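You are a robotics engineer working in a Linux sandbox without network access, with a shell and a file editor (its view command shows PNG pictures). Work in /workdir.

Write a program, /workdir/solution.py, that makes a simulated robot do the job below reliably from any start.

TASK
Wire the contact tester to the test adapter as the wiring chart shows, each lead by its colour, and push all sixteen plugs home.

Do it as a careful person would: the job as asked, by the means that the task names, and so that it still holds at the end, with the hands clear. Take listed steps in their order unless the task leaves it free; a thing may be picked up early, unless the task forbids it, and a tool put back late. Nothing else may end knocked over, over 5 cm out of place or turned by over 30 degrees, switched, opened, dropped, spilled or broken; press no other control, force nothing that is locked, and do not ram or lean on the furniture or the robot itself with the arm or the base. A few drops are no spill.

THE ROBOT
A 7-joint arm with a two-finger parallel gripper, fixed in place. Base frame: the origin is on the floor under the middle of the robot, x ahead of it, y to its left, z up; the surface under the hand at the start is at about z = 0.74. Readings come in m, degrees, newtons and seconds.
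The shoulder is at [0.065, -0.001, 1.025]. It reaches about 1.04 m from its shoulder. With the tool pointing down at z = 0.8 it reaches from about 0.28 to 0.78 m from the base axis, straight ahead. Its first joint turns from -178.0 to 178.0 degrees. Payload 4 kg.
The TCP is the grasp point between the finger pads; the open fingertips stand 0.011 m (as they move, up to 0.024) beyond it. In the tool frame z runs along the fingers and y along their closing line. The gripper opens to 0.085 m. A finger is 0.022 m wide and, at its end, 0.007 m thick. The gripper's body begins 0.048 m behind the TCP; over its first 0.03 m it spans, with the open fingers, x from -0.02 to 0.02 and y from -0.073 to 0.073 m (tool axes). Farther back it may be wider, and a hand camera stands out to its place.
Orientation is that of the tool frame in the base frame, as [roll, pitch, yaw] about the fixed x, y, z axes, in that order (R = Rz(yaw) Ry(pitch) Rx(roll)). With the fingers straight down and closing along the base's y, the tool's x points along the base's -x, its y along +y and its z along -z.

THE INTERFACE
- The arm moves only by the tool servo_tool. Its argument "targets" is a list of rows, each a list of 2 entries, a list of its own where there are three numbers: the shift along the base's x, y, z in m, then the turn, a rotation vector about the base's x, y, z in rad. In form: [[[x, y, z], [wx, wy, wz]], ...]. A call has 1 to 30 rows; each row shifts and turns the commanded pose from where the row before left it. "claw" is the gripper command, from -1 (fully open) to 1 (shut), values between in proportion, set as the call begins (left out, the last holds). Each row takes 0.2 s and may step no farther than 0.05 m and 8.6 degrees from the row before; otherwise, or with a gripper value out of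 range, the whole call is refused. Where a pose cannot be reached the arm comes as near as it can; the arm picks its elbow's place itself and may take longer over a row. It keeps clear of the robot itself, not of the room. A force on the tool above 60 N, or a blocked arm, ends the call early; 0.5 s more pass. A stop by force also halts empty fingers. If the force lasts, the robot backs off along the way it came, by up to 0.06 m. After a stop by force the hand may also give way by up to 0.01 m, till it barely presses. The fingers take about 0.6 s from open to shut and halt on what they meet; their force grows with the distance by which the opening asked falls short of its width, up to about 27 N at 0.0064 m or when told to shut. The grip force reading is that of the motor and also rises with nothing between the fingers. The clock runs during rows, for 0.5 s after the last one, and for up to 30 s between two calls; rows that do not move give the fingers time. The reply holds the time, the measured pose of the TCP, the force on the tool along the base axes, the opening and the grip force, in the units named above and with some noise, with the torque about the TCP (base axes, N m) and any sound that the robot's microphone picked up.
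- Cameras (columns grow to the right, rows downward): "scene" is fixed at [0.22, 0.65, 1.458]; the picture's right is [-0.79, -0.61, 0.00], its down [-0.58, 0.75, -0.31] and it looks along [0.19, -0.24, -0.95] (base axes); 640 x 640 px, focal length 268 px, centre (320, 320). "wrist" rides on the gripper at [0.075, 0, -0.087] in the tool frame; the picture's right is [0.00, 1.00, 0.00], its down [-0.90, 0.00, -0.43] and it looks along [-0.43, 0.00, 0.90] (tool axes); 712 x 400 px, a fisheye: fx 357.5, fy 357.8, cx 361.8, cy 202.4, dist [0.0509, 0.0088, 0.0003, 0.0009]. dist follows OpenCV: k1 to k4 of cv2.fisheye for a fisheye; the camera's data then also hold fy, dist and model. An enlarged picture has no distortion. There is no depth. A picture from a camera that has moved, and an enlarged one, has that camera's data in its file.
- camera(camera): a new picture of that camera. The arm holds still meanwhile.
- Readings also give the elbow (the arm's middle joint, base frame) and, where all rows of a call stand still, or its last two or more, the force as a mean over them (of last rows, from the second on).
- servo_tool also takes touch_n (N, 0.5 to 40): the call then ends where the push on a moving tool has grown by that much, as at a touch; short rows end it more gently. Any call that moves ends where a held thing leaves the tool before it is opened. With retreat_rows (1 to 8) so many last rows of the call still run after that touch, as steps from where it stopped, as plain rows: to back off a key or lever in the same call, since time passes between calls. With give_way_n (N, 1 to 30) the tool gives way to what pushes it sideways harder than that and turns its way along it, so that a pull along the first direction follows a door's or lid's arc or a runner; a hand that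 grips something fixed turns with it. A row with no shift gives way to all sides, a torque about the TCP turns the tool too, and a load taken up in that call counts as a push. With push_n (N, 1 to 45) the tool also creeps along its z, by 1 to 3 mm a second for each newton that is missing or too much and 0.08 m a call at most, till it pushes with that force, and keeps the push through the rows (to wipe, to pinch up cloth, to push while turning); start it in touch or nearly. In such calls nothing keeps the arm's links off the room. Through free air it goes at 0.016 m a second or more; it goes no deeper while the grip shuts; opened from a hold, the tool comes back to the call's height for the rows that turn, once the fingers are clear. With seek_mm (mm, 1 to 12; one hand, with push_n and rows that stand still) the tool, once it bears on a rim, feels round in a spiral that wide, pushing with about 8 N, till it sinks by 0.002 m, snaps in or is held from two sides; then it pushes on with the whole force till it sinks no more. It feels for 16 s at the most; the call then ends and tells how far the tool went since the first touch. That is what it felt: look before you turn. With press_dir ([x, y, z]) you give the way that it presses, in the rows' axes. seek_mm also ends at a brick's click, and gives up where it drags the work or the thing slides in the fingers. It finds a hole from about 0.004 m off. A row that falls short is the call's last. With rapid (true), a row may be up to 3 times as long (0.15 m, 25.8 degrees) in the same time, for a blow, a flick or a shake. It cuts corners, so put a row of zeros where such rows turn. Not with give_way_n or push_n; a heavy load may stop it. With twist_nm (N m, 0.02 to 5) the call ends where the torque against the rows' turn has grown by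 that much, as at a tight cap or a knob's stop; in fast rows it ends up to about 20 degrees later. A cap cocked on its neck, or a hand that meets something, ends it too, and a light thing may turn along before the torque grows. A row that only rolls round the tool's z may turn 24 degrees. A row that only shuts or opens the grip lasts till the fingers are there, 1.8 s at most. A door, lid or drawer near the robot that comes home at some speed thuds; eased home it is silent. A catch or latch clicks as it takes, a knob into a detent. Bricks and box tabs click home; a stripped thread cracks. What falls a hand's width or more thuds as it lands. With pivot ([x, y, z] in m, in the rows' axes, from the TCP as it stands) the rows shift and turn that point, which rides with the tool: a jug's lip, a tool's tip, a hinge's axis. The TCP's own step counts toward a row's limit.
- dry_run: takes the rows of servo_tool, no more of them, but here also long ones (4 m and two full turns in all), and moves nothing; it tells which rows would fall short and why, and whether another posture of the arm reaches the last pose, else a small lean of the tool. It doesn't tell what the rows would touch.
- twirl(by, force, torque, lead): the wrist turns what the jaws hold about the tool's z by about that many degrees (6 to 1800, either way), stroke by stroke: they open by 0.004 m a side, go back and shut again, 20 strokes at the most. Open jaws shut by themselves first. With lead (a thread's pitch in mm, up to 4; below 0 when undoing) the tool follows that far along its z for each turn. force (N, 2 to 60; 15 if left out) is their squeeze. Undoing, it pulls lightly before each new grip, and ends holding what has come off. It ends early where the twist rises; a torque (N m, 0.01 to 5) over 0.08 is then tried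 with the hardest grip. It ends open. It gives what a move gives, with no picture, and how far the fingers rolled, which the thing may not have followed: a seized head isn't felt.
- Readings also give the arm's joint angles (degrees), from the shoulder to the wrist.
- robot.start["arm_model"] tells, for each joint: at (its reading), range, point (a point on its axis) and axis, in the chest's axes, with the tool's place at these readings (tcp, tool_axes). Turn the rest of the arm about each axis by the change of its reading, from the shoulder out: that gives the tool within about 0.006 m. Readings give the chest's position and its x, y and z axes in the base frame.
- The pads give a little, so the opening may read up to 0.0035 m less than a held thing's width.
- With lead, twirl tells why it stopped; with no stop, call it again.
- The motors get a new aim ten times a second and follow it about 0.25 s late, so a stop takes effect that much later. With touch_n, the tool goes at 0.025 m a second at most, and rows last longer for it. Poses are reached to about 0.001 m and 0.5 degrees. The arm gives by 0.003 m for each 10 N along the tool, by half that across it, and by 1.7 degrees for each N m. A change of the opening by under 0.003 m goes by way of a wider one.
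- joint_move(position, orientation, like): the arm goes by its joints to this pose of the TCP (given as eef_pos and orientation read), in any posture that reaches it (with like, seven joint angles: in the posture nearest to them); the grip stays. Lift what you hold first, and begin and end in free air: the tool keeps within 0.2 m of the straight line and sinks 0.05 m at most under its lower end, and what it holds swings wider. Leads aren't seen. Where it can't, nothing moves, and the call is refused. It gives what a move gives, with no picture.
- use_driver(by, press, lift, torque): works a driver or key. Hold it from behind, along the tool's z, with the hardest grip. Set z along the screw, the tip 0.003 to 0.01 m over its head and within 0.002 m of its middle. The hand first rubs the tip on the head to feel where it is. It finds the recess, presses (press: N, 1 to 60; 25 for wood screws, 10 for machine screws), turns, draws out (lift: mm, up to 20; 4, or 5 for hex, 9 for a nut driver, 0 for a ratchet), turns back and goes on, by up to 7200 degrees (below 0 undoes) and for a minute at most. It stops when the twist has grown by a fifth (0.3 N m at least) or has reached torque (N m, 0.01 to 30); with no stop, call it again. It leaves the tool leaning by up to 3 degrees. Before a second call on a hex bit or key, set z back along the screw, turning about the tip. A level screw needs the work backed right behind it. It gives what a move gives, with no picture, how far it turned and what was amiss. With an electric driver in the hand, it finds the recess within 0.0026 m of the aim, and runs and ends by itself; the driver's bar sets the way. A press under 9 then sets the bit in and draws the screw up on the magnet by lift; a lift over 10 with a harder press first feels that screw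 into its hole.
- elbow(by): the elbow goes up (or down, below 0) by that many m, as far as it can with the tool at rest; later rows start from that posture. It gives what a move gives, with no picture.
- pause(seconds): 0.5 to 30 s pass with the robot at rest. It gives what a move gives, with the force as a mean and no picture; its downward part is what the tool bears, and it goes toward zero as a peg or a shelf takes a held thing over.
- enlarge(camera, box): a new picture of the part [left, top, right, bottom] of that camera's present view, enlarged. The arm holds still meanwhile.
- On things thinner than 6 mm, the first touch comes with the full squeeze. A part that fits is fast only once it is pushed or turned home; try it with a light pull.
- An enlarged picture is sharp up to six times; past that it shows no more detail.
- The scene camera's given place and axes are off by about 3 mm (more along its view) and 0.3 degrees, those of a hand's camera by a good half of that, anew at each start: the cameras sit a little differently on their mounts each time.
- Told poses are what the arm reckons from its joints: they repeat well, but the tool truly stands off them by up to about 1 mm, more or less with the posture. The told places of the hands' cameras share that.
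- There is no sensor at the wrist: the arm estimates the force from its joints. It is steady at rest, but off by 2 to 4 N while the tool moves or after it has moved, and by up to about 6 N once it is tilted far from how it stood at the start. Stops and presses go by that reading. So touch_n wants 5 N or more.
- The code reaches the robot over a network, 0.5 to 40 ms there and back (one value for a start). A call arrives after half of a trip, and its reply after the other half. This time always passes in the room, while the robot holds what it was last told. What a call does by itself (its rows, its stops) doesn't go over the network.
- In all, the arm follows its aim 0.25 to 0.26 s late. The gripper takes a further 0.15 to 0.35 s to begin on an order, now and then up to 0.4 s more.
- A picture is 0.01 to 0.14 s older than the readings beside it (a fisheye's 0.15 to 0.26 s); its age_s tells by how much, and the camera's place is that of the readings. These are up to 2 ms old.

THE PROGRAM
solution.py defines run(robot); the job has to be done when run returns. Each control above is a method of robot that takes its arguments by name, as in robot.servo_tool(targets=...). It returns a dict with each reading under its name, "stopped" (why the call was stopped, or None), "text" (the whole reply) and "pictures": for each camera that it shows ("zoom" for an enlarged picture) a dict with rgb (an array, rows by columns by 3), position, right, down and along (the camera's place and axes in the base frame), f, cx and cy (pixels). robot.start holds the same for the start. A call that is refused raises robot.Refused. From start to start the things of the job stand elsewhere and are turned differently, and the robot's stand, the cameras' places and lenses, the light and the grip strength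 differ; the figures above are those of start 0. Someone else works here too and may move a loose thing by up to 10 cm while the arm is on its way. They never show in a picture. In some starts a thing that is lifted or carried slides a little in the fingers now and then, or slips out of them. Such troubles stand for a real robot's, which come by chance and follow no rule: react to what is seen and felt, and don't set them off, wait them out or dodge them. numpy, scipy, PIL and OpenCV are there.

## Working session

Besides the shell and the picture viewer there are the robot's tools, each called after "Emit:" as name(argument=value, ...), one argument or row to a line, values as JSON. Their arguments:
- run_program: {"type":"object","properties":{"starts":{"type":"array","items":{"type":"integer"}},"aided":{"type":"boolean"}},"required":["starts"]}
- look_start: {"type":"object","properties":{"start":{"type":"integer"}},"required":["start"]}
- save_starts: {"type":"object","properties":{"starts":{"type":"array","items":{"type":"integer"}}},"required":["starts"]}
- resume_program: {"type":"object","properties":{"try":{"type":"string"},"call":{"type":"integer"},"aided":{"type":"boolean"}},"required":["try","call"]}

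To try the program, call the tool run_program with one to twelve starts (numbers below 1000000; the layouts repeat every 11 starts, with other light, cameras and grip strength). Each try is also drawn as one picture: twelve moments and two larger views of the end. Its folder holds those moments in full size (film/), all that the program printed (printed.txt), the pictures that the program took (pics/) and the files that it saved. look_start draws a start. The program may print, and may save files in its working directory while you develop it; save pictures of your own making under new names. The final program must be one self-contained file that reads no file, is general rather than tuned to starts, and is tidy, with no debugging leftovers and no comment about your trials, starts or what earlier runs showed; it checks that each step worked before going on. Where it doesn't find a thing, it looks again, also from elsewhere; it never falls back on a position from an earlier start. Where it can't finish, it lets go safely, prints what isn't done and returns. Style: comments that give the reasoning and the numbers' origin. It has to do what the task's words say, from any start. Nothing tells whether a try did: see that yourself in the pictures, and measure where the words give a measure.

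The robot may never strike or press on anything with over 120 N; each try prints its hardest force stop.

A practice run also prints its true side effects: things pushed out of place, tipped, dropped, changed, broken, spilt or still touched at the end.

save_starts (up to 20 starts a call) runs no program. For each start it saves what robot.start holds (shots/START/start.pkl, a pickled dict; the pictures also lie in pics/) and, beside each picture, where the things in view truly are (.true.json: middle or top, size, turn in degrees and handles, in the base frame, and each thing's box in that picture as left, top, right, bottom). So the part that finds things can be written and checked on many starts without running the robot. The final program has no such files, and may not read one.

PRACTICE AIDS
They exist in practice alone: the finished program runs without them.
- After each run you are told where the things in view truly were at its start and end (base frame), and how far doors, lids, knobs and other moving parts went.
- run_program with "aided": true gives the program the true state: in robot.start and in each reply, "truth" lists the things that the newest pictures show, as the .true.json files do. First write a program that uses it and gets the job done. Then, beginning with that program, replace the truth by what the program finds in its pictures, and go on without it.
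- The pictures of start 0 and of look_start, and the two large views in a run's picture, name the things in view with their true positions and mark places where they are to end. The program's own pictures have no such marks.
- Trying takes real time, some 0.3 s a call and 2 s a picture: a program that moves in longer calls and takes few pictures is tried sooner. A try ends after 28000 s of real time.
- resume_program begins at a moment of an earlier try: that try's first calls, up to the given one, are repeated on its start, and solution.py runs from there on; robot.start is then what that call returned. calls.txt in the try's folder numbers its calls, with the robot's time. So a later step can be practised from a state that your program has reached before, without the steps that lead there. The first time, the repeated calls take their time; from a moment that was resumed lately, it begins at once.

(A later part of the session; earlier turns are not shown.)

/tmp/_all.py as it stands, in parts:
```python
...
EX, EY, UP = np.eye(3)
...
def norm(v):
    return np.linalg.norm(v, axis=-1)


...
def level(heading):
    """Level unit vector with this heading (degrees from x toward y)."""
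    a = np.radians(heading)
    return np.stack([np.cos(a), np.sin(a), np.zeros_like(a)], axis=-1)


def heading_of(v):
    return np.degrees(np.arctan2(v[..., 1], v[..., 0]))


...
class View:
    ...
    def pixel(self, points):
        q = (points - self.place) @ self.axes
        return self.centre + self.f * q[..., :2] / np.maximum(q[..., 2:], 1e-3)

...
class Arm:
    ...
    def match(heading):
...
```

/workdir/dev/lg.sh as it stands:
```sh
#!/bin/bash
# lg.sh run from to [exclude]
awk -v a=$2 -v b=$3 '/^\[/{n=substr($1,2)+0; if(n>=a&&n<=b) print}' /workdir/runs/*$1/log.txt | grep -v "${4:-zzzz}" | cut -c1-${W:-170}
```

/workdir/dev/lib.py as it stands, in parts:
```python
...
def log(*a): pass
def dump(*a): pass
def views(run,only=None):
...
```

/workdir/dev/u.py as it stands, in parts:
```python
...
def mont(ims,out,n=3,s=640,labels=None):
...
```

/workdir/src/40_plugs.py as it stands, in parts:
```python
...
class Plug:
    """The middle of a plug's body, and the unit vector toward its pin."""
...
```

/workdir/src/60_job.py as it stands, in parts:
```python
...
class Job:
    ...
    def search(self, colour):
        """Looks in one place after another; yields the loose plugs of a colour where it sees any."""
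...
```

Emit:
run_program(
  starts=[22,23,24,25,26,27,28,29,30,31,32,38],
  aided=true,
)

```text
start 22: the program ran to its end; ended at 1992 s after 835 calls; force stops 0; side effects: none; picture: runs/023_start22/film.png
truly, at the start (base frame, m): red test lead middle [0.668, 0.055, 0.743]; red test plug middle [0.558, 0.115, 0.746], turned 151.0 degrees; red test plug middle [0.587, 0.146, 0.746], turned 147.0 degrees; blue test lead middle [0.162, 0.629, 0.743]; blue test plug middle [0.249, 0.541, 0.746], turned 146.0 degrees; blue test plug middle [0.273, 0.574, 0.746], turned 144.0 degrees; yellow test lead middle [0.827, 0.231, 0.743]; yellow test plug middle [0.704, 0.245, 0.746], turned 176.0 degrees; yellow test plug middle [0.715, 0.284, 0.746], turned 162.0 degrees; green test lead middle [0.007, 0.512, 0.743]; green test plug middle [0.101, 0.431, 0.746], turned 174.0 degrees; green test plug middle [0.122, 0.465, 0.746], turned 156.0 degrees; white test lead middle [0.216, 0.717, 0.743]; white test plug middle [0.289, 0.617, 0.746], turned 142.0 degrees; white test plug middle [0.317, 0.645, 0.746], turned 132.0 degrees; black test lead middle [0.564, -0.055, 0.742]
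truly, at the end (base frame, m): red test lead middle [0.384, 0.36, 0.866]; red test plug middle [0.288, 0.469, 0.802], turned 30.0 degrees; red test plug middle [0.489, 0.268, 0.802], turned -90.0 degrees; blue test lead middle [0.353, 0.317, 0.828]; blue test plug middle [0.412, 0.251, 0.802], turned -65.0 degrees; blue test plug middle [0.317, 0.439, 0.802], turned -45.0 degrees; yellow test lead middle [0.357, 0.311, 0.829]; yellow test plug middle [0.429, 0.327, 0.802], turned -51.0 degrees; yellow test plug middle [0.347, 0.409, 0.802], turned -45.0 degrees; green test lead middle [0.421, 0.262, 0.834]; green test plug middle [0.472, 0.192, 0.802], turned 115.0 degrees; green test plug middle [0.377, 0.38, 0.802], turned -20.0 degrees; white test lead middle [0.353, 0.395, 0.822]; white test plug middle [0.241, 0.422, 0.802], turned -38.0 degrees; white test plug middle [0.459, 0.298, 0.802], turned 70.0 degrees; black test lead middle [0.376, 0.32, 0.863]
All sixteen plugs are home.

start 23: the program ran to its end; ended at 1767 s after 822 calls; force stops 0; side effects: none; picture: runs/023_start23/film.png
truly, at the start (base frame, m): red test lead middle [0.719, -0.014, 0.744]; red test plug middle [0.652, 0.09, 0.746], turned -164.0 degrees; red test plug middle [0.689, 0.107, 0.746], turned 155.0 degrees; blue test lead middle [0.273, 0.61, 0.743]; blue test plug middle [0.343, 0.508, 0.746], turned 136.0 degrees; blue test plug middle [0.372, 0.536, 0.746], turned 133.0 degrees; yellow test lead middle [0.88, 0.135, 0.743]; yellow test plug middle [0.797, 0.227, 0.746], turned 134.0 degrees; yellow test plug middle [0.831, 0.249, 0.746], turned 120.0 degrees; green test lead middle [0.136, 0.559, 0.743]; green test plug middle [0.189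, 0.447, 0.746], turned 130.0 degrees; green test plug middle [0.222, 0.47, 0.746], turned 120.0 degrees; white test lead middle [0.342, 0.727, 0.743]; white test plug middle [0.382, 0.61, 0.746], turned 124.0 degrees; white test plug middle [0.417, 0.629, 0.746], turned 114.0 degrees; black test lead middle [0.699, -0.077, 0.744]
truly, at the end (base frame, m): red test lead middle [0.471, 0.312, 0.846]; red test plug middle [0.394, 0.434, 0.802], turned 35.0 degrees; red test plug middle [0.594, 0.233, 0.802], turned 90.0 degrees; blue test lead middle [0.46, 0.332, 0.835]; blue test plug middle [0.518, 0.216, 0.802], turned 115.0 degrees; blue test plug middle [0.423, 0.404, 0.802], turned -36.0 degrees; yellow test lead middle [0.46, 0.277, 0.828]; yellow test plug middle [0.535, 0.292, 0.802], turned -46.0 degrees; yellow test plug middle [0.453, 0.374, 0.802], turned -45.0 degrees; green test lead middle [0.523, 0.259, 0.84]; green test plug middle [0.578, 0.156, 0.802], turned -65.0 degrees; green test plug middle [0.483, 0.344, 0.802], turned -20.0 degrees; white test lead middle [0.472, 0.367, 0.824]; white test plug middle [0.347, 0.387, 0.802], turned -45.0 degrees; white test plug middle [0.565, 0.263, 0.802], turned 64.0 degrees; black test lead middle [0.451, 0.264, 0.849]
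All sixteen plugs are home.

start 24: the program ran to its end; ended at 1625 s after 745 calls; force stops 0; side effects: none; picture: runs/023_start24/film.png
truly, at the start (base frame, m): red test lead middle [0.674, 0.025, 0.743]; red test plug middle [0.57, 0.093, 0.746], turned 141.0 degrees; red test plug middle [0.597, 0.122, 0.746], turned 133.0 degrees; blue test lead middle [0.217, 0.637, 0.743]; blue test plug middle [0.267, 0.524, 0.746], turned 125.0 degrees; blue test plug middle [0.301, 0.546, 0.746], turned 122.0 degrees; yellow test lead middle [0.842, 0.17, 0.743]; yellow test plug middle [0.74, 0.241, 0.746], turned 148.0 degrees; yellow test plug middle [0.768, 0.269, 0.746], turned 134.0 degrees; green test lead middle [0.06, 0.534, 0.743]; green test plug middle [0.124, 0.427, 0.746], turned 136.0 degrees; green test plug middle [0.155, 0.453, 0.746], turned 126.0 degrees; white test lead middle [0.276, 0.714, 0.743]; white test plug middle [0.335, 0.605, 0.746], turned 134.0 degrees; white test plug middle [0.367, 0.63, 0.746], turned 124.0 degrees; black test lead middle [0.594, -0.035, 0.743]
truly, at the end (base frame, m): red test lead middle [0.405, 0.319, 0.856]; red test plug middle [0.323, 0.433, 0.802], turned 35.0 degrees; red test plug middle [0.524, 0.233, 0.802], turned -89.0 degrees; blue test lead middle [0.405, 0.274, 0.842]; blue test plug middle [0.448, 0.216, 0.802], turned 115.0 degrees; blue test plug middle [0.353, 0.404, 0.802], turned -45.0 degrees; yellow test lead middle [0.385, 0.275, 0.837]; yellow test plug middle [0.464, 0.292, 0.802], turned -45.0 degrees; yellow test plug middle [0.382, 0.374, 0.802], turned -44.0 degrees; green test lead middle [0.455, 0.231, 0.836]; green test plug middle [0.507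, 0.156, 0.802], turned 116.0 degrees; green test plug middle [0.412, 0.344, 0.802], turned -20.0 degrees; white test lead middle [0.396, 0.367, 0.832]; white test plug middle [0.276, 0.387, 0.802], turned -34.0 degrees; white test plug middle [0.494, 0.263, 0.802], turned 64.0 degrees; black test lead middle [0.392, 0.266, 0.867]
All sixteen plugs are home.

start 25: the program ran to its end; ended at 1669 s after 785 calls; force stops 0; side effects: none; picture: runs/023_start25/film.png
truly, at the start (base frame, m): red test lead middle [0.602, 0.007, 0.743]; red test plug middle [0.513, 0.096, 0.746], turned 133.0 degrees; red test plug middle [0.548, 0.116, 0.746], turned 122.0 degrees; blue test lead middle [0.123, 0.595, 0.743]; blue test plug middle [0.208, 0.505, 0.746], turned 144.0 degrees; blue test plug middle [0.232, 0.537, 0.746], turned 142.0 degrees; yellow test lead middle [0.708, 0.103, 0.743]; yellow test plug middle [0.635, 0.203, 0.746], turned 127.0 degrees; yellow test plug middle [0.671, 0.221, 0.746], turned 116.0 degrees; green test lead middle [0.02, 0.488, 0.743]; green test plug middle [0.103, 0.396, 0.746], turned 147.0 degrees; green test plug middle [0.128, 0.427, 0.746], turned 137.0 degrees; white test lead middle [0.148, 0.664, 0.743]; white test plug middle [0.257, 0.606, 0.746], turned 167.0 degrees; white test plug middle [0.27, 0.643, 0.746], turned 157.0 degrees; black test lead middle [0.527, -0.031, 0.743]
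truly, at the end (base frame, m): red test lead middle [0.338, 0.32, 0.845]; red test plug middle [0.252, 0.433, 0.802], turned 41.0 degrees; red test plug middle [0.453, 0.233, 0.802], turned -90.0 degrees; blue test lead middle [0.317, 0.276, 0.827]; blue test plug middle [0.377, 0.216, 0.802], turned -140.0 degrees; blue test plug middle [0.282, 0.404, 0.802], turned -45.0 degrees; yellow test lead middle [0.307, 0.312, 0.824]; yellow test plug middle [0.312, 0.374, 0.802], turned 141.0 degrees; yellow test plug middle [0.394, 0.292, 0.802], turned -55.0 degrees; green test lead middle [0.386, 0.232, 0.835]; green test plug middle [0.436, 0.156, 0.802], turned 115.0 degrees; green test plug middle [0.342, 0.344, 0.802], turned -20.0 degrees; white test lead middle [0.321, 0.363, 0.839]; white test plug middle [0.206, 0.387, 0.802], turned -25.0 degrees; white test plug middle [0.424, 0.263, 0.802], turned 64.0 degrees; black test lead middle [0.335, 0.279, 0.859]
All sixteen plugs are home.

start 26: the program ran to its end; ended at 1800 s after 815 calls; force stops 0; side effects: none; picture: runs/023_start26/film.png
truly, at the start (base frame, m): red test lead middle [0.772, 0.053, 0.744]; red test plug middle [0.659, 0.092, 0.746], turned 148.0 degrees; red test plug middle [0.672, 0.131, 0.746], turned 163.0 degrees; blue test lead middle [0.243, 0.679, 0.743]; blue test plug middle [0.293, 0.566, 0.746], turned 124.0 degrees; blue test plug middle [0.326, 0.588, 0.746], turned 122.0 degrees; yellow test lead middle [0.819, 0.161, 0.743]; yellow test plug middle [0.734, 0.251, 0.746], turned 135.0 degrees; yellow test plug middle [0.767, 0.273, 0.746], turned 123.0 degrees; green test lead middle [0.114, 0.592, 0.743]; green test plug middle [0.149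, 0.473, 0.746], turned 122.0 degrees; green test plug middle [0.185, 0.49, 0.746], turned 112.0 degrees; white test lead middle [0.3, 0.762, 0.743]; white test plug middle [0.356, 0.652, 0.746], turned 132.0 degrees; white test plug middle [0.388, 0.675, 0.746], turned 122.0 degrees; black test lead middle [0.638, -0.025, 0.743]
truly, at the end (base frame, m): red test lead middle [0.457, 0.364, 0.865]; red test plug middle [0.358, 0.469, 0.802], turned 35.0 degrees; red test plug middle [0.559, 0.268, 0.802], turned -90.0 degrees; blue test lead middle [0.477, 0.379, 0.83]; blue test plug middle [0.388, 0.439, 0.802], turned -45.0 degrees; blue test plug middle [0.483, 0.251, 0.802], turned -65.0 degrees; yellow test lead middle [0.427, 0.312, 0.837]; yellow test plug middle [0.5, 0.328, 0.802], turned -46.0 degrees; yellow test plug middle [0.418, 0.41, 0.802], turned -45.0 degrees; green test lead middle [0.5, 0.264, 0.833]; green test plug middle [0.542, 0.192, 0.802], turned -154.0 degrees; green test plug middle [0.448, 0.38, 0.802], turned -20.0 degrees; white test lead middle [0.434, 0.396, 0.818]; white test plug middle [0.312, 0.422, 0.802], turned -41.0 degrees; white test plug middle [0.529, 0.298, 0.802], turned 60.0 degrees; black test lead middle [0.421, 0.294, 0.846]
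All sixteen plugs are home.

start 27: the program ran to its end; ended at 2392 s after 1362 calls; force stops 0; side effects: none; picture: runs/023_start27/film.png
truly, at the start (base frame, m): red test lead middle [0.772, 0.045, 0.743]; red test plug middle [0.685, 0.132, 0.746], turned -167.0 degrees; red test plug middle [0.715, 0.155, 0.746], turned -171.0 degrees; blue test lead middle [0.258, 0.66, 0.743]; blue test plug middle [0.344, 0.571, 0.746], turned 145.0 degrees; blue test plug middle [0.368, 0.604, 0.746], turned 143.0 degrees; yellow test lead middle [0.965, 0.218, 0.743]; yellow test plug middle [0.864, 0.29, 0.746], turned 147.0 degrees; yellow test plug middle [0.892, 0.319, 0.746], turned 133.0 degrees; green test lead middle [0.163, 0.491, 0.742]; green test plug middle [0.265, 0.421, 0.746], turned -136.0 degrees; green test plug middle [0.282, 0.457, 0.746], turned -149.0 degrees; white test lead middle [0.362, 0.73, 0.743]; black test lead middle [0.736, 0.006, 0.743]; black test plug middle [0.626, 0.074, 0.746], turned 137.0 degrees; black test plug middle [0.658, 0.093, 0.746], turned -6.0 degrees
truly, at the end (base frame, m): red test lead middle [0.504, 0.347, 0.853]; red test plug middle [0.63, 0.268, 0.802], turned -155.0 degrees; red test plug middle [0.429, 0.469, 0.802], turned -145.0 degrees; blue test lead middle [0.459, 0.327, 0.828]; blue test plug middle [0.459, 0.439, 0.802], turned -39.0 degrees; blue test plug middle [0.554, 0.251, 0.802], turned -64.0 degrees; yellow test lead middle [0.965, 0.218, 0.743]; yellow test plug middle [0.864, 0.29, 0.746], turned 147.0 degrees; yellow test plug middle [0.892, 0.319, 0.746], turned 133.0 degrees; green test lead middle [0.56, 0.262, 0.836]; green test plug middle [0.613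, 0.191, 0.802], turned 115.0 degrees; green test plug middle [0.518, 0.38, 0.802], turned -35.0 degrees; white test lead middle [0.503, 0.4, 0.818]; white test plug middle [0.382, 0.422, 0.802], turned -75.0 degrees; white test plug middle [0.6, 0.298, 0.802], turned 40.0 degrees; black test lead middle [0.534, 0.337, 0.833]
Not done: sockets 3, A
The yellow lead: no yellow plug can be taken

start 28: the program ran to its end; ended at 1868 s after 881 calls; force stops 0; side effects: none; picture: runs/023_start28/film.png
truly, at the start (base frame, m): red test lead middle [0.88, 0.028, 0.744]; red test plug middle [0.76, 0.057, 0.746], turned 83.0 degrees; red test plug middle [0.774, 0.092, 0.746], turned 89.0 degrees; blue test lead middle [0.353, 0.603, 0.743]; blue test plug middle [0.419, 0.499, 0.746], turned 129.0 degrees; blue test plug middle [0.449, 0.525, 0.746], turned 128.0 degrees; yellow test lead middle [0.935, 0.117, 0.743]; yellow test plug middle [0.854, 0.207, 0.746], turned -140.0 degrees; yellow test plug middle [0.885, 0.233, 0.746], turned 158.0 degrees; green test lead middle [0.2, 0.456, 0.742]; green test plug middle [0.302, 0.386, 0.746], turned -147.0 degrees; green test plug middle [0.319, 0.423, 0.746], turned -155.0 degrees; white test lead middle [0.344, 0.688, 0.743]; white test plug middle [0.436, 0.604, 0.746], turned 145.0 degrees; white test plug middle [0.457, 0.638, 0.746], turned 147.0 degrees; black test lead middle [0.77, -0.071, 0.743]
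truly, at the end (base frame, m): red test lead middle [0.538, 0.308, 0.862]; red test plug middle [0.665, 0.233, 0.802], turned -46.0 degrees; red test plug middle [0.464, 0.434, 0.802], turned -145.0 degrees; blue test lead middle [0.494, 0.286, 0.826]; blue test plug middle [0.494, 0.404, 0.802], turned -44.0 degrees; blue test plug middle [0.589, 0.216, 0.802], turned 30.0 degrees; yellow test lead middle [0.525, 0.288, 0.837]; yellow test plug middle [0.524, 0.374, 0.802], turned 45.0 degrees; yellow test plug middle [0.606, 0.292, 0.802], turned -47.0 degrees; green test lead middle [0.55, 0.226, 0.843]; green test plug middle [0.554, 0.344, 0.802], turned -19.0 degrees; green test plug middle [0.648, 0.156, 0.802], turned -65.0 degrees; white test lead middle [0.543, 0.369, 0.822]; white test plug middle [0.418, 0.387, 0.802], turned -88.0 degrees; white test plug middle [0.636, 0.262, 0.802], turned -69.0 degrees; black test lead middle [0.519, 0.238, 0.842]
All sixteen plugs are home.

start 29: the program ran to its end; ended at 1741 s after 838 calls; force stops 0; side effects: none; picture: runs/023_start29/film.png
truly, at the start (base frame, m): red test lead middle [0.697, -0.047, 0.743]; red test plug middle [0.588, 0.011, 0.746], turned 143.0 degrees; red test plug middle [0.611, 0.044, 0.746], turned 129.0 degrees; blue test lead middle [0.218, 0.55, 0.743]; blue test plug middle [0.27, 0.437, 0.746], turned 126.0 degrees; blue test plug middle [0.303, 0.46, 0.746], turned 123.0 degrees; yellow test lead middle [0.771, 0.026, 0.743]; yellow test plug middle [0.7, 0.126, 0.746], turned 119.0 degrees; yellow test plug middle [0.732, 0.144, 0.746], turned 114.0 degrees; green test lead middle [0.096, 0.421, 0.743]; green test plug middle [0.165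, 0.318, 0.746], turned 139.0 degrees; green test plug middle [0.194, 0.345, 0.746], turned 129.0 degrees; white test lead middle [0.243, 0.627, 0.743]; white test plug middle [0.319, 0.529, 0.746], turned 143.0 degrees; white test plug middle [0.346, 0.559, 0.746], turned 133.0 degrees; black test lead middle [0.607, -0.1, 0.743]
truly, at the end (base frame, m): red test lead middle [0.418, 0.259, 0.857]; red test plug middle [0.323, 0.363, 0.802], turned 35.0 degrees; red test plug middle [0.524, 0.162, 0.802], turned -90.0 degrees; blue test lead middle [0.402, 0.223, 0.821]; blue test plug middle [0.448, 0.145, 0.802], turned -155.0 degrees; blue test plug middle [0.353, 0.333, 0.802], turned -43.0 degrees; yellow test lead middle [0.395, 0.217, 0.807]; yellow test plug middle [0.465, 0.221, 0.802], turned -56.0 degrees; yellow test plug middle [0.382, 0.303, 0.802], turned -45.0 degrees; green test lead middle [0.468, 0.147, 0.828]; green test plug middle [0.507, 0.085, 0.802], turned -155.0 degrees; green test plug middle [0.412, 0.274, 0.802], turned -20.0 degrees; white test lead middle [0.399, 0.294, 0.822]; white test plug middle [0.494, 0.192, 0.802], turned -115.0 degrees; white test plug middle [0.276, 0.316, 0.802], turned -90.0 degrees; black test lead middle [0.374, 0.187, 0.834]
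All sixteen plugs are home.

start 30: the program ran to its end; ended at 1747 s after 833 calls; force stops 0; side effects: none; picture: runs/023_start30/film.png
truly, at the start (base frame, m): red test lead middle [0.818, -0.028, 0.743]; red test plug middle [0.715, 0.042, 0.746], turned 140.0 degrees; red test plug middle [0.743, 0.071, 0.746], turned 132.0 degrees; blue test lead middle [0.323, 0.58, 0.743]; blue test plug middle [0.377, 0.469, 0.746], turned 127.0 degrees; blue test plug middle [0.41, 0.492, 0.746], turned 124.0 degrees; yellow test lead middle [0.911, 0.066, 0.743]; yellow test plug middle [0.818, 0.148, 0.746], turned 141.0 degrees; yellow test plug middle [0.849, 0.174, 0.746], turned 127.0 degrees; green test lead middle [0.164, 0.432, 0.743]; green test plug middle [0.258, 0.351, 0.746], turned 164.0 degrees; green test plug middle [0.279, 0.386, 0.746], turned 147.0 degrees; white test lead middle [0.387, 0.675, 0.743]; white test plug middle [0.442, 0.564, 0.746], turned 132.0 degrees; white test plug middle [0.475, 0.587, 0.746], turned 122.0 degrees; black test lead middle [0.696, -0.094, 0.743]
truly, at the end (base frame, m): red test lead middle [0.501, 0.272, 0.856]; red test plug middle [0.63, 0.197, 0.802], turned -90.0 degrees; red test plug middle [0.429, 0.398, 0.802], turned -145.0 degrees; blue test lead middle [0.524, 0.236, 0.844]; blue test plug middle [0.554, 0.18, 0.802], turned -154.0 degrees; blue test plug middle [0.459, 0.368, 0.804], turned -47.0 degrees; yellow test lead middle [0.486, 0.243, 0.834]; yellow test plug middle [0.571, 0.257, 0.802], turned -46.0 degrees; yellow test plug middle [0.489, 0.339, 0.802], turned -45.0 degrees; green test lead middle [0.564, 0.2, 0.836]; green test plug middle [0.613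, 0.121, 0.802], turned 115.0 degrees; green test plug middle [0.518, 0.309, 0.802], turned -19.0 degrees; white test lead middle [0.501, 0.33, 0.816]; white test plug middle [0.382, 0.351, 0.802], turned -45.0 degrees; white test plug middle [0.6, 0.227, 0.802], turned 35.0 degrees; black test lead middle [0.478, 0.223, 0.837]
All sixteen plugs are home.

start 31: the program ran to its end; ended at 1553 s after 735 calls; force stops 0; side effects: none; picture: runs/023_start31/film.png
truly, at the start (base frame, m): red test lead middle [0.667, -0.017, 0.743]; red test plug middle [0.562, 0.05, 0.746], turned 142.0 degrees; red test plug middle [0.589, 0.079, 0.746], turned 133.0 degrees; blue test lead middle [0.157, 0.568, 0.743]; blue test plug middle [0.239, 0.475, 0.746], turned 142.0 degrees; blue test plug middle [0.264, 0.506, 0.746], turned 140.0 degrees; yellow test lead middle [0.772, 0.101, 0.743]; yellow test plug middle [0.685, 0.19, 0.746], turned 137.0 degrees; yellow test plug middle [0.718, 0.213, 0.746], turned 123.0 degrees; green test lead middle [0.012, 0.478, 0.743]; green test plug middle [0.081, 0.374, 0.746], turned 139.0 degrees; green test plug middle [0.11, 0.402, 0.746], turned 129.0 degrees; white test lead middle [0.206, 0.653, 0.743]; white test plug middle [0.286, 0.557, 0.746], turned 145.0 degrees; white test plug middle [0.312, 0.588, 0.746], turned 135.0 degrees; black test lead middle [0.544, -0.091, 0.743]
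truly, at the end (base frame, m): red test lead middle [0.407, 0.318, 0.838]; red test plug middle [0.489, 0.197, 0.802], turned -90.0 degrees; red test plug middle [0.288, 0.398, 0.802], turned -145.0 degrees; blue test lead middle [0.384, 0.236, 0.841]; blue test plug middle [0.412, 0.18, 0.802], turned -149.0 degrees; blue test plug middle [0.317, 0.369, 0.802], turned -49.0 degrees; yellow test lead middle [0.36, 0.238, 0.828]; yellow test plug middle [0.429, 0.257, 0.802], turned -51.0 degrees; yellow test plug middle [0.347, 0.339, 0.802], turned -45.0 degrees; green test lead middle [0.401, 0.192, 0.835]; green test plug middle [0.472, 0.121, 0.802], turned 115.0 degrees; green test plug middle [0.377, 0.309, 0.802], turned -20.0 degrees; white test lead middle [0.338, 0.271, 0.846]; white test plug middle [0.459, 0.227, 0.802], turned -116.0 degrees; white test plug middle [0.241, 0.352, 0.802], turned -30.0 degrees; black test lead middle [0.336, 0.214, 0.849]
All sixteen plugs are home.

start 32: the program ran to its end; ended at 1690 s after 764 calls; force stops 0; side effects: none; picture: runs/023_start32/film.png
truly, at the start (base frame, m): red test lead middle [0.738, 0.087, 0.743]; red test plug middle [0.639, 0.161, 0.746], turned -54.0 degrees; red test plug middle [0.666, 0.188, 0.746], turned 137.0 degrees; blue test lead middle [0.253, 0.738, 0.743]; blue test plug middle [0.302, 0.627, 0.746], turned 62.0 degrees; blue test plug middle [0.338, 0.646, 0.746], turned 54.0 degrees; yellow test lead middle [0.874, 0.239, 0.743]; yellow test plug middle [0.759, 0.285, 0.746], turned 161.0 degrees; yellow test plug middle [0.779, 0.319, 0.746], turned 147.0 degrees; green test lead middle [0.128, 0.634, 0.743]; green test plug middle [0.172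, 0.518, 0.746], turned 126.0 degrees; green test plug middle [0.207, 0.539, 0.746], turned 116.0 degrees; white test lead middle [0.26, 0.76, 0.745]; white test plug middle [0.371, 0.702, 0.746], turned 9.0 degrees; white test plug middle [0.381, 0.74, 0.746], turned 47.0 degrees; black test lead middle [0.705, 0.069, 0.743]
truly, at the end (base frame, m): red test lead middle [0.477, 0.459, 0.864]; red test plug middle [0.358, 0.54, 0.802], turned 55.0 degrees; red test plug middle [0.559, 0.339, 0.802], turned 110.0 degrees; blue test lead middle [0.434, 0.457, 0.829]; blue test plug middle [0.388, 0.51, 0.802], turned -44.0 degrees; blue test plug middle [0.483, 0.322, 0.802], turned 25.0 degrees; yellow test lead middle [0.424, 0.382, 0.836]; yellow test plug middle [0.5, 0.398, 0.802], turned -46.0 degrees; yellow test plug middle [0.418, 0.48, 0.802], turned -45.0 degrees; green test lead middle [0.501, 0.351, 0.829]; green test plug middle [0.542, 0.262, 0.802], turned 26.0 degrees; green test plug middle [0.448, 0.45, 0.802], turned -20.0 degrees; white test lead middle [0.439, 0.467, 0.823]; white test plug middle [0.53, 0.369, 0.802], turned -115.0 degrees; white test plug middle [0.312, 0.493, 0.802], turned -63.0 degrees; black test lead middle [0.405, 0.356, 0.844]
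All sixteen plugs are home.

start 38: the program ran to its end; ended at 2104 s after 1220 calls; force stops 0; side effects: none; picture: runs/023_start38/film.png
truly, at the start (base frame, m): red test lead middle [0.772, 0.045, 0.743]; red test plug middle [0.685, 0.132, 0.746], turned -167.0 degrees; red test plug middle [0.715, 0.155, 0.746], turned -171.0 degrees; blue test lead middle [0.258, 0.66, 0.743]; blue test plug middle [0.344, 0.571, 0.746], turned 145.0 degrees; blue test plug middle [0.368, 0.604, 0.746], turned 143.0 degrees; yellow test lead middle [0.965, 0.218, 0.743]; yellow test plug middle [0.864, 0.29, 0.746], turned 147.0 degrees; yellow test plug middle [0.892, 0.319, 0.746], turned 133.0 degrees; green test lead middle [0.163, 0.491, 0.742]; green test plug middle [0.265, 0.421, 0.746], turned -136.0 degrees; green test plug middle [0.282, 0.457, 0.746], turned -149.0 degrees; white test lead middle [0.362, 0.73, 0.743]; white test plug middle [0.457, 0.651, 0.746], turned 156.0 degrees; white test plug middle [0.477, 0.686, 0.746], turned 146.0 degrees; black test lead middle [0.736, 0.006, 0.743]
truly, at the end (base frame, m): red test lead middle [0.549, 0.386, 0.86]; red test plug middle [0.429, 0.469, 0.802], turned 40.0 degrees; red test plug middle [0.63, 0.268, 0.802], turned 134.0 degrees; blue test lead middle [0.46, 0.327, 0.827]; blue test plug middle [0.459, 0.439, 0.802], turned -39.0 degrees; blue test plug middle [0.554, 0.251, 0.802], turned 19.0 degrees; yellow test lead middle [0.965, 0.218, 0.743]; yellow test plug middle [0.864, 0.29, 0.746], turned 147.0 degrees; yellow test plug middle [0.892, 0.319, 0.746], turned 133.0 degrees; green test lead middle [0.514, 0.26, 0.841]; green test plug middle [0.518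, 0.38, 0.802], turned -35.0 degrees; green test plug middle [0.613, 0.192, 0.802], turned -65.0 degrees; white test lead middle [0.503, 0.399, 0.82]; white test plug middle [0.383, 0.422, 0.802], turned -80.0 degrees; white test plug middle [0.6, 0.298, 0.802], turned 75.0 degrees; black test lead middle [0.532, 0.328, 0.835]
Not done: sockets 3, A
The yellow lead: no yellow plug can be taken
```

```bash
cd /workdir/dev; cp -r ../src src_v4; python3 picks.py 023 -q | grep -v "^[0-9]* [a-z]* $" | grep -v "yellow \[5[0-9][0-9] [12][0-9][0-9] " | grep -v "no yellow plug" | sed 's/ ![0-9]* rake/ R/g' | grep '!\|==' | cut -c1-330
```

```text
== 023_start22 1992/3084]
236 blue [-140 -19 6] h144 .81 | y-20 p55 k-15 122/.41 87/.67 7/.37 35/.68 -0/.48 30/.63 121/.43 !299 RESYNC 29/.65 2/.5 98/.65 !318 the pin didn't find its socket !325 thud
451 black [450 -145 6] h156 .82, [466 -108 6] h155 .79 | y-109 p65 9/.77 9/.8* R* !g-0.5(0.49) G
496 black [461 -30 6] h46 .78 !496 ROLL
549 white [-107 145 6] h1 .94, [-106 105 6] h0 .94 | y106 p90 17/.51 17/.64* R* !g0.0(0.24) 5
633 orange [-104 -20 6] h-4 .92, [-108 -45 6] h7 .92 | y-45 p45 k-28 13/.65 10/.63* R* !g0.25(0.43) 7
761 red [452 -38 6] h34 .93 | y-39 p90 10/.75 10/.82** g0.0 1 !822 INSPECT 5 !826 press [-1 0 1] g0.0
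== 023_start23 1767/2805]
111 yellow [443 177 6] h167 .93, [435 138 6] h167 .93 !113 SHORT [0.4321 0.1301 0.159 ] [0.4343 0.1352 0.0827] [ 15.4   !113 the arm didn't get there (it fel
247 blue [-151 -16 6] h133 .84 | y-17 p90 13/.58 !263 TUG [-0.0258 -0.0528  0.3052] [-0.0725 -1.0605  1.8   ] 16/.84** g0.0 F
372 black [454 -148 6] h175 .84, [466 -118 6] h172 .80 | y-119 p65 10/.71 11/.83* R* !g-0.5(0.49) G
459 white [-137 118 6] h-17 .92, [-125 157 6] h-17 .92 | y119 p90 +2 19/.52 8/.55* R* !g0.0(0.25) 5
545 orange [-98 -18 6] h-1 .92, [-97 -58 6] h-1 .91 | y-19 p65 12/.72 11/.71* R* !g1.25(0.32) 7
678 red [454 -8 6] h50 .94 | y-9 p90 14/.78 14/.81** g0.0 1 !734 INSPECT 2 !738 press [-0 2 6] !g5.25 !743 unplug !744 pop -12/.64 9/.72 11/.72** g-0.25 2 !805 INSPECT E !813 press [-1 1 -0] !g0.0(0.47)
== 023_start24 1625/2627]
196 blue [-98 65 6] h-11 .92, [-106 26 6] h-11 .90 | y65 p75 17/.72 17/.75* R* !g0.0(0.39) 2
239 blue [-158 -21 17 ] h136 up-29 .83 | y-22 p90 k-15 17/.71 !256 TUG [-0.0203 -0.0494  0.3015] [ 0.5048  2.1898 -2.7   ] 17/.78** g0.0 F
365 black [405 -124 6] h-178 .87, [406 -164 6] h-178 .87 | y-125 p75 k15 11/.77 11/.82* R* !g-0.75(0.44) G
670 red [456 -61 6] h28 .90 | y-61 p90 14/.78 15/.81** g0.0 1 !733 INSPECT 2 !737 press [0 0 -0] g0.25
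== 023_start25 1669/2664]
193 blue [-85 19 6] h8 .88, [-90 58 6] h8 .87 | y59 p65 12/.62 12/.75* R* !g0.25(0.46) 2
406 black [424 5 7] h45 up-11 .77 !412 something lies under the fingers
501 white [-139 6 19] h118 up-35 .76 | y6 p55 w0.0 !508 the fingers don't hold the plug'
516 white [-139 6 21] h117 up-38 .82 | y6 p75 k-15 w0.0 !522 the fingers don't hold the plug'
695 red [442 -37 6] h39 .91 | y-37 p90 17/.72 17/.81** g0.0 1 !755 INSPECT 3 !759 press [-1 1 3] g0.0 !764 INSPECT 8 !768 press [0 0 2] g-0.25 !773 INSPECT G !777 press [1 1 0] g0.25
== 023_start26 1800/2691]
69 purple [451 2 6] h50 .80 !69 ROLL
203 blue [-109 62 6] h-12 .87, [-118 23 6] h-12 .82 | y24 p75 14/.63 14/.74* R* !g0.5(0.35) 2
379 black [428 -149 6] h169 .86, [435 -110 6] h169 .84 | y-110 p65 14/.69 14/.83* R*** !g2.5(0.44) !430 press [0 1 -0] !g0.25(0.43) G
442 black [484 -0 28] h76 up-45 .74 !445 the plug is no longer where it w
493 white [-129 168 6] h-8 .93, [-135 128 6] h-9 .93 | y129 p90 l10 +2 20/.55 18/.51* R*** !g0.75(0.32) 5
617 orange [-93 -56 6] h-9 .92, [-85 -12 6] h-10 .92 | y-13 p65 15/.65 18/.76* R* !g-0.25(0.46) 7
746 red [447 -29 6] h39 .94 | y-30 p90 13/.72 13/.8** g0.0 1 !802 INSPECT 5 !806 press [-0 1 1] g0.5
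== 023_start27 2392/3148]
254 yellow [438 220 6] h180 .91, [438 180 6] h179 .91 !255 RESYNC
341 blue [-146 -0 13] h139 up-23 .65 | y-0 p65 w0.0 !348 the fingers don't hold the plug'
356 blue [-132 15 6] h119 .65 | y13 p75 l10 w0.0 !362 the fingers don't hold the plug'
496 black [432 -103 6] h-171 .80, [423 -139 6] h-176 .77 | y-140 p65 k15 11/.72 11/.8* R* !g-0.5(0.45) G
605 white  !605 no white plug can be taken
655 white [-157 1 20] h123 up-37 .69 | y2 p55 w0.0 !661 the fingers don't hold the plug'
670 white [-156 2 16] h122 up-30 .62 | y3 p45 k-15 w0.0 !676 the fingers don't hold the plug'
683 white [-190 -6 6] h132 .86 !683 FISH !689 unplug !690 pop 34/.53 17/.49 -7/.53 37/.52 6/.56 7/.58** g-0.75 5
1107 yellow  !1110 the plug is no longer where it w
1222 yellow  !1223 RESYNC
== 023_start28 1868/2916]
160 yellow [260 -26 56] h180 .81 !163 the plug is no longer where it w
217 blue [-78 54 6] h-4 .89, [-81 14 6] h-4 .88 | y15 p65 12/.7 12/.78* R* !g0.0(0.42) 2
388 black [459 -103 6] h171 .80, [454 -142 6] h170 .77 | y-143 p75 15/.72 16/.82* R* !g-0.5(0.38) G
458 black  !464 something lies under the fingers
490 black  !490 FISH !496 unplug !497 pop 15/.8* R* g0.0 G
618 white [-148 -2 16] h133 up-29 .76 | y-3 p65 w0.0 !626 the fingers don't hold the plug'
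763 red [479 -55 6] h-154 .94, [466 -22 6] h-160 .93 | y-55 p90 19/.71 18/.69* R* !g-0.25(0.30) C
811 red [454 -30 6] h49 .94 | y-30 p75 11/.74 14/.78** g0.0 1 !867 INSPECT 5 !872 press [-0 3 9] g-0.5
== 023_start29 1741/2688]
193 blue [-85 55 6] h-12 .90, [-93 16 6] h-11 .89 | y56 p65 11/.65 13/.81* R* !g0.0(0.43) 2
238 blue [-138 -29 6] h151 .75 | y-29 p75 k-15 w0.0 !245 the fingers don't hold the plug'
255 blue [-137 -27 6] h166 .88 | y-27 p55 k-15 w0.0 !262 the fingers don't hold the plug'
355 green [-140 -23 17] h137 up-22 .70 | y-24 p90 w14.4 18/.62 !371 TUG [-0.016  -0.0491  0.2904] [ 1.8396  0.9879 -3.8   ] 19/.8** g0.0 H
504 white  !504 no white plug can be taken
585 white [-132 12 17] h135 up-31 .71 !588 the plug is no longer where it w
635 orange [-101 -7 6] h2 .92, [-97 -42 6] h6 .92 | y-7 p75 15/.7 15/.8* R* !g-1.0(0.41) 7
760 red [464 -42 6] h30 .90 | y-43 p90 12/.72 12/.81** g0.0 1 !817 INSPECT 5 !821 press [-1 0 1] g-0.75 !826 INSPECT 8 !830 press [1 0 1] g0.25
== 023_start30 1747/2673]
246 blue [-127 -2 6] h151 .87 | y-2 p65 l10 +2 63/.29 !265 TUG [-0.0283 -0.0065  0.2993] [ 1.068   1.4796 -2.9   ] !267 TUG [-0.0288 -0.0062  0.3029] [-0.2878 -0.9885  1.7   ] 11/.72** g0.0 F
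372 black [418 -163 6] h172 .81, [423 -123 6] h172 .77 | y-124 p65 12/.67 13/.81* R* !g-0.25(0.38) G
459 white [-105 167 6] h-8 .92, [-111 128 6] h-9 .91 | y128 p75 k-15 9/.53 10/.64* R* !g0.75(0.42) 5
503 white [-148 2 24] h119 up-45 .71 !506 the plug is no longer where it w
517 white [-59 -145 24] h121 up-32 .55 !519 the plug is no longer where it w
526 white [-148 3 36] h125 up-55 .67 !529 the plug is no longer where it w
548 white [-148 -0 17] h120 up-30 .73 !548 FISH !554 unplug !555 pop 13/.56* R* !g0.0(0.44) 5
762 red [459 -18 6] h47 .93 | y-18 p75 12/.73 12/.79** g-0.25 1 !819 INSPECT 5 !824 press [0 0 1] g0.0
== 023_start31 1553/2526]
191 blue [-95 58 6] h6 .90, [-92 19 6] h7 .89 | y59 p65 13/.66 13/.81* R* !g-0.5(0.40) 2
236 blue [-139 -26 19] h149 up-1 .89 | y-27 p90 13/.58 !253 TUG [-0.0231 -0.0485  0.3028] [-0.707   0.1418 -2.3   ] !255 TUG [-0.0237 -0.0491  0.3033] [ 0.3537  0.2119 -3.3   ] 16/.73** g0.5 F
653 red [456 -40 6] h39 .92 | y-40 p90 11/.71 11/.82** g0.0 1 !713 INSPECT 2 !717 press [-1 2 0] g-0.75 !722 INSPECT 5 !726 press [0 0 -0] g0.25
== 023_start32 1690/2692]
195 blue [-104 22 6] h-5 .88, [-92 61 6] h-11 .88 | y22 p90 16/.63 18/.6* R* !g13.25(0.37) 2
362 black [474 -144 6] h-159 .91, [461 -106 6] h-161 .88 | y-107 p65 k15 15/.73 16/.81* R* !g-0.25(0.38) G
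448 white [-102 90 6] h130 .82 !448 ROLL
568 orange [-97 -28 6] h1 .92, [-102 -69 6] h-6 .91 | y-70 p65 12/.63 12/.82* R* !g0.25(0.45) 7
698 red [466 -19 6] h42 .93 | y-19 p90 15/.76 16/.8** g0.0 1 !751 INSPECT 5 !755 press [-1 1 -0] g1.0
== 023_start38 2104/2894]
26 purple [447 113 6] h173 .93, [443 73 6] h173 .92, [300 141 75 ] h1 up-3 .64 | y73 p90 l-10 +2 6/.7 !41 RESYNC 6/.8** g0.0 E
460 black [422 -139 6] h-175 .87, [431 -104 6] h-171 .86 | y-140 p65 k15 14/.69 14/.8* R* !g-0.5(0.41) G
590 white [-155 1 19] h120 up-34 .72, [-11 -60 83] h136 up-84 .68 | y2 p55 w0.0 !597 the fingers don't hold the plug'
733 red [386 -63 6] h168 .93, [434 -9 6] h116 .90 | y-9 p55 12/.69 13/.74* R* !g-0.75(0.42) C
843 yellow  !847 the fingers can't get at the plu
1123 yellow  !1126 the plug is no longer where it w
```

```bash
cd /workdir/dev; W=190 ./lg.sh 023_start25 501 535 "survey\|held\|swivel" | head -20; cat > m.py <<'E'
"python3 m.py cols size run:start:n[:x,y,half] ... (n: nearest view at or before; s<n>: scene shot)"
from lib import *
import re
ims=[];L=[]
for a in sys.argv[3:]:
    r,s,n,*c=a.split(':'); run='%s_start%s'%(r,s); d=glob.glob('/workdir/runs/*'+run)[0]
    if n[0]=='s':
        f=min(glob.glob(d+'/shot_*.jpg'),key=lambda f:abs(int(f[-8:-4])-int(n[1:]))); ims.append(np.array(Image.open(f))); L.append(s+' '+f[-8:-4]); continue
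    V=views(run,set(range(int(n)-12,int(n)+1))); v=V[max(V)]; im=v.rgb
    if c:
        x,y,z,h=map(float,c[0].split(',')); px=v.pixel(np.array([x,y,z])/1000); h=int(h/1000*v.f/norm(v.place-np.array([x,y,z])/1000))
        im=cv2.getRectSubPix(im,(2*h,2*h),tuple(map(float,px)))
    ims.append(im);L.append('%s %d'%(s,v.n))
mont(ims,'../pics/a.png',int(sys.argv[1]),int(sys.argv[2]),L)
E
python3 m.py 4 350 023:25:501:-100,-20,10,110 023:25:504 023:25:s508 023:25:516:-100,-20,10,110 023:29:238:-100,-20,10,110 023:29:241 023:29:s245 023:29:255:-100,-20,10,110 023:27:341:-100,-20,10,110 023:27:344 023:30:503:-100,-20,10,110 023:30:506
```

```text
[501 1074/1751] white x [Plug([-139.     6.1   19.6] h118 up-35 s0.76)]
[501 1074/1751]   grasp Plug([-139.     6.1   19.6] h118 up-35 s0.76) pitch 55 skew 0 lean 0 lift 0.0 ease 1.0 cost 0.25
[504 1082/1756]   close Plug([-138.7    6.4   20.1] h117 up-35 s0.76) 0.7653
[504 1082/1756]   grasp Plug([-138.7    6.4   20.1] h117 up-35 s0.76) pitch 55 skew 0 lean 0 lift 0.0 ease 1.0 cost 0.25
[508 1088/1760]   gripped 0.0 [ 0.0016 -0.0003 -0.0003] [-0.007   0.0495 -0.39  ] [ 74.1  48.9  -9.4  83.9   9.7  47.8 -14.7] 20.7
[508 1088/1760] TROUBLE the fingers don't hold the plug's body
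[516 1104/1776] white x [Plug([-139.7    6.2   21.7] h117 up-38 s0.82)]
[516 1104/1777]   grasp Plug([-139.7    6.2   21.7] h117 up-38 s0.82) pitch 75 skew 0 lean 0 lift 0.0 ease 0.9413 cost 3.9262
[518 1109/1781]   close Plug([-139.4    6.2   17.7] h117 up-31 s0.68) 0.5632
[518 1109/1781]   grasp Plug([-139.4    6.2   17.7] h117 up-31 s0.68) pitch 75 skew -15 lean 0 lift 0.0 ease 1.0 cost 4.6289
[522 1115/1785]   gripped 0.0 [0.0012 0.0007 0.0014] [-1.2754 -1.511   1.79  ] [73.9 60.1 -5.8 60.7 -0.4 74.9  8.5] 18.3
[522 1115/1785] TROUBLE the fingers don't hold the plug's body
[529 1130/1798] white x [Plug([-142.8    4.7   20.3] h119 up-37 s0.83)]
[529 1130/1798]   grasp Plug([-142.8    4.7   20.3] h119 up-37 s0.83) pitch 65 skew 15 lean 0 lift 0.0 ease 1.0 cost 7.1289
[531 1136/1802]   close Plug([-142.8    4.5    6.5] h118 up0 s0.68) 0.5432
[531 1136/1802]   grasp Plug([-142.8    4.5    6.5] h118 up0 s0.68) pitch 55 skew 28 lean 0 lift 0.0 ease 0.2466 cost 5.5727
[535 1142/1806]   gripped 0.0132 [ 0.0013 -0.0001 -0.0002] [-0.5114 -1.3568  0.21  ] [121.8  51.7  38.8 116.4  13.5  -3.  -69.8] 28.1
```

View /workdir/pics/a.png

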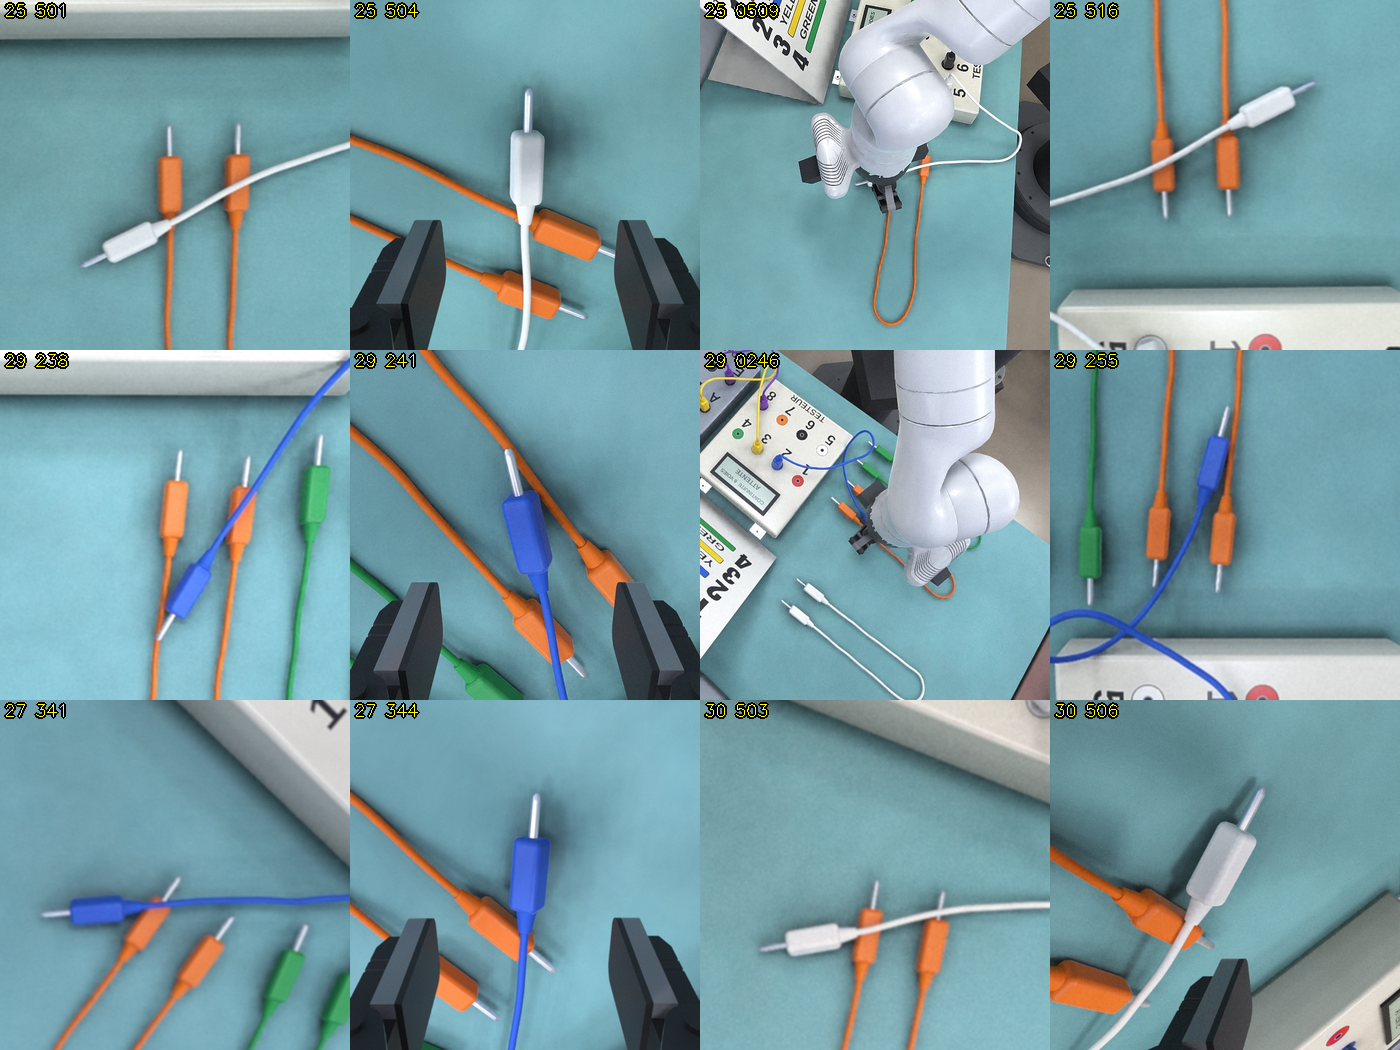

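```bash
cd /workdir/dev; cat > cl.py <<'E'
"collects (survey views, close view, estimate, truth) of picks"
from lib import *
import re
def parse(t):
    m=re.search(r'Plug\(\[\s*(\S+)\s+(\S+)\s+(\S+?)\s*\] h(\S+) up(\S+) s([\d.]+)',t); x=list(map(float,m.groups()))
    return Plug(np.array(x[:3])/1000,level(np.array(x[3]))*np.cos(np.radians(x[4]))+UP*np.sin(np.radians(x[4])),x[5])
def truths(v,colour):
    T=v.d['truth']; out=[]
    for t in (sum(T.values(),[]) if isinstance(T,dict) else T or []):
        if (colour+' test plug') in str(t.get('name',t.get('what'))): out.append((np.array(t['middle'])-v.d['origin'])@v.d['frame'])
    return out
def picks(run,want=lambda c,p:True):
    d=glob.glob('/workdir/runs/*'+run)[0]; L=[]
    for l in open(d+'/log.txt'):
        m=re.match(r'\[(\d+) \S+\s+(.*)',l)
        if not m: continue
        w=m[2].split()
        if len(w)>2 and w[1]=='x' and w[2]!='[]': sn,c=int(m[1]),w[0]
        if w[0]=='close' : L.append([c,sn,int(m[1]),parse(m[2]),None])
        if w[0]=='gripped': L[-1][4]=float(w[1])
    L=[l for l in L if want(l[0],l[3])]
    V=views(run,{l[1]-k for l in L for k in range(6)}|{n for l in L for n in range(l[1],l[2]+1)})
    for c,sn,n,pl,w in L:
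        vs=[V[k] for k in sorted(V) if sn-5<=k<=sn][-2:]+[V[n]]
        ts=[t for v in vs[::-1] for t in truths(v,c) if norm(t-pl.centre)<0.035]
        yield c,n,vs,pl,(ts[0] if ts else None),w
if __name__=='__main__':
    keep=[]
    for s in '22 23 24 25 26 27 28 29 30 31 32 38'.split():
        for c,n,vs,pl,t,w in picks('023_start'+s,lambda c,p:10<heading_of(p.axis)<168 and abs(heading_of(p.axis)-(140 if p.centre[0]<0 else 45))<40 and c not in 'orange purple black'):
            if t is None: continue
            for v in vs: v.d=None
            keep.append((s,c,n,vs,pl,t,w)); e=(pl.centre-t)*1000
            if abs(e[2])>3 or not w: print(s,n,c,pl,'err',e.round(1),w)
    import __main__; pickle.dump(keep,open('/tmp/picks.pkl','wb')); print(len(keep))
E
python3 cl.py
```

```text
Traceback (most recent call last):
  File "/workdir/dev/cl.py", line 30, in <module>
    for c,n,vs,pl,t,w in picks('023_start'+s,lambda c,p:10<heading_of(p.axis)<168 and abs(heading_of(p.axis)-(140 if p.centre[0]<0 else 45))<40 and c not in 'orange purple black'):
                         ~~~~~^^^^^^^^^^^^^^^^^^^^^^^^^^^^^^^^^^^^^^^^^^^^^^^^^^^^^^^^^^^^^^^^^^^^^^^^^^^^^^^^^^^^^^^^^^^^^^^^^^^^^^^^^^^^^^^^^^^^^^^^^^^^^^^^^^^^^^^^^^^^^^^^^^^^^
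  File "/workdir/dev/cl.py", line 25, in picks
    ts=[t for v in vs[::-1] for t in truths(v,c) if norm(t-pl.centre)<0.035]
                                     ~~~~~~^^^^^
  File "/workdir/dev/cl.py", line 10, in truths
    if (colour+' test plug') in str(t.get('name',t.get('what'))): out.append((np.array(t['middle'])-v.d['origin'])@v.d['frame'])
                                                                                       ~^^^^^^^^^^
KeyError: 'middle'
```

```bash
cd /workdir/dev; python3 -c "
from lib import *
v=views('023_start25',{504})[504]; print(str(v.d['truth'])[:900])"
```

```text
[{'name': 'red test lead', 'centre': [0.604, 0.005, 0.743], 'corners': [[0.659, -0.057, 0.742], [0.566, 0.09, 0.746], [0.532, 0.072, 0.746], [0.633, -0.072, 0.742]], 'top_z': 0.747}, {'name': 'red test plug', 'centre': [0.513, 0.093, 0.746], 'size': [0.013, 0.013, 0.06], 'yaw': 174.0, 'tilt': 90, 'foot_top_z': [0.74, 0.753]}, {'name': 'red test plug', 'centre': [0.548, 0.112, 0.746], 'size': [0.013, 0.013, 0.06], 'yaw': 121.0, 'tilt': 90, 'foot_top_z': [0.74, 0.753]}, {'name': 'blue test lead', 'centre': [0.318, 0.276, 0.832], 'corners': [[0.378, 0.215, 0.847], [0.282, 0.404, 0.83], [0.282, 0.404, 0.83], [0.32, 0.189, 0.813]], 'top_z': 0.864}, {'name': 'blue test plug', 'centre': [0.377, 0.216, 0.802], 'size': [0.013, 0.013, 0.06], 'yaw': -140.0, 'tilt': 0, 'foot_top_z': [0.772, 0.832]}, {'name': 'blue test plug', 'centre': [0.282, 0.404, 0.802], 'size': [0.013, 0.013, 0.06], 'yaw': -45.
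```

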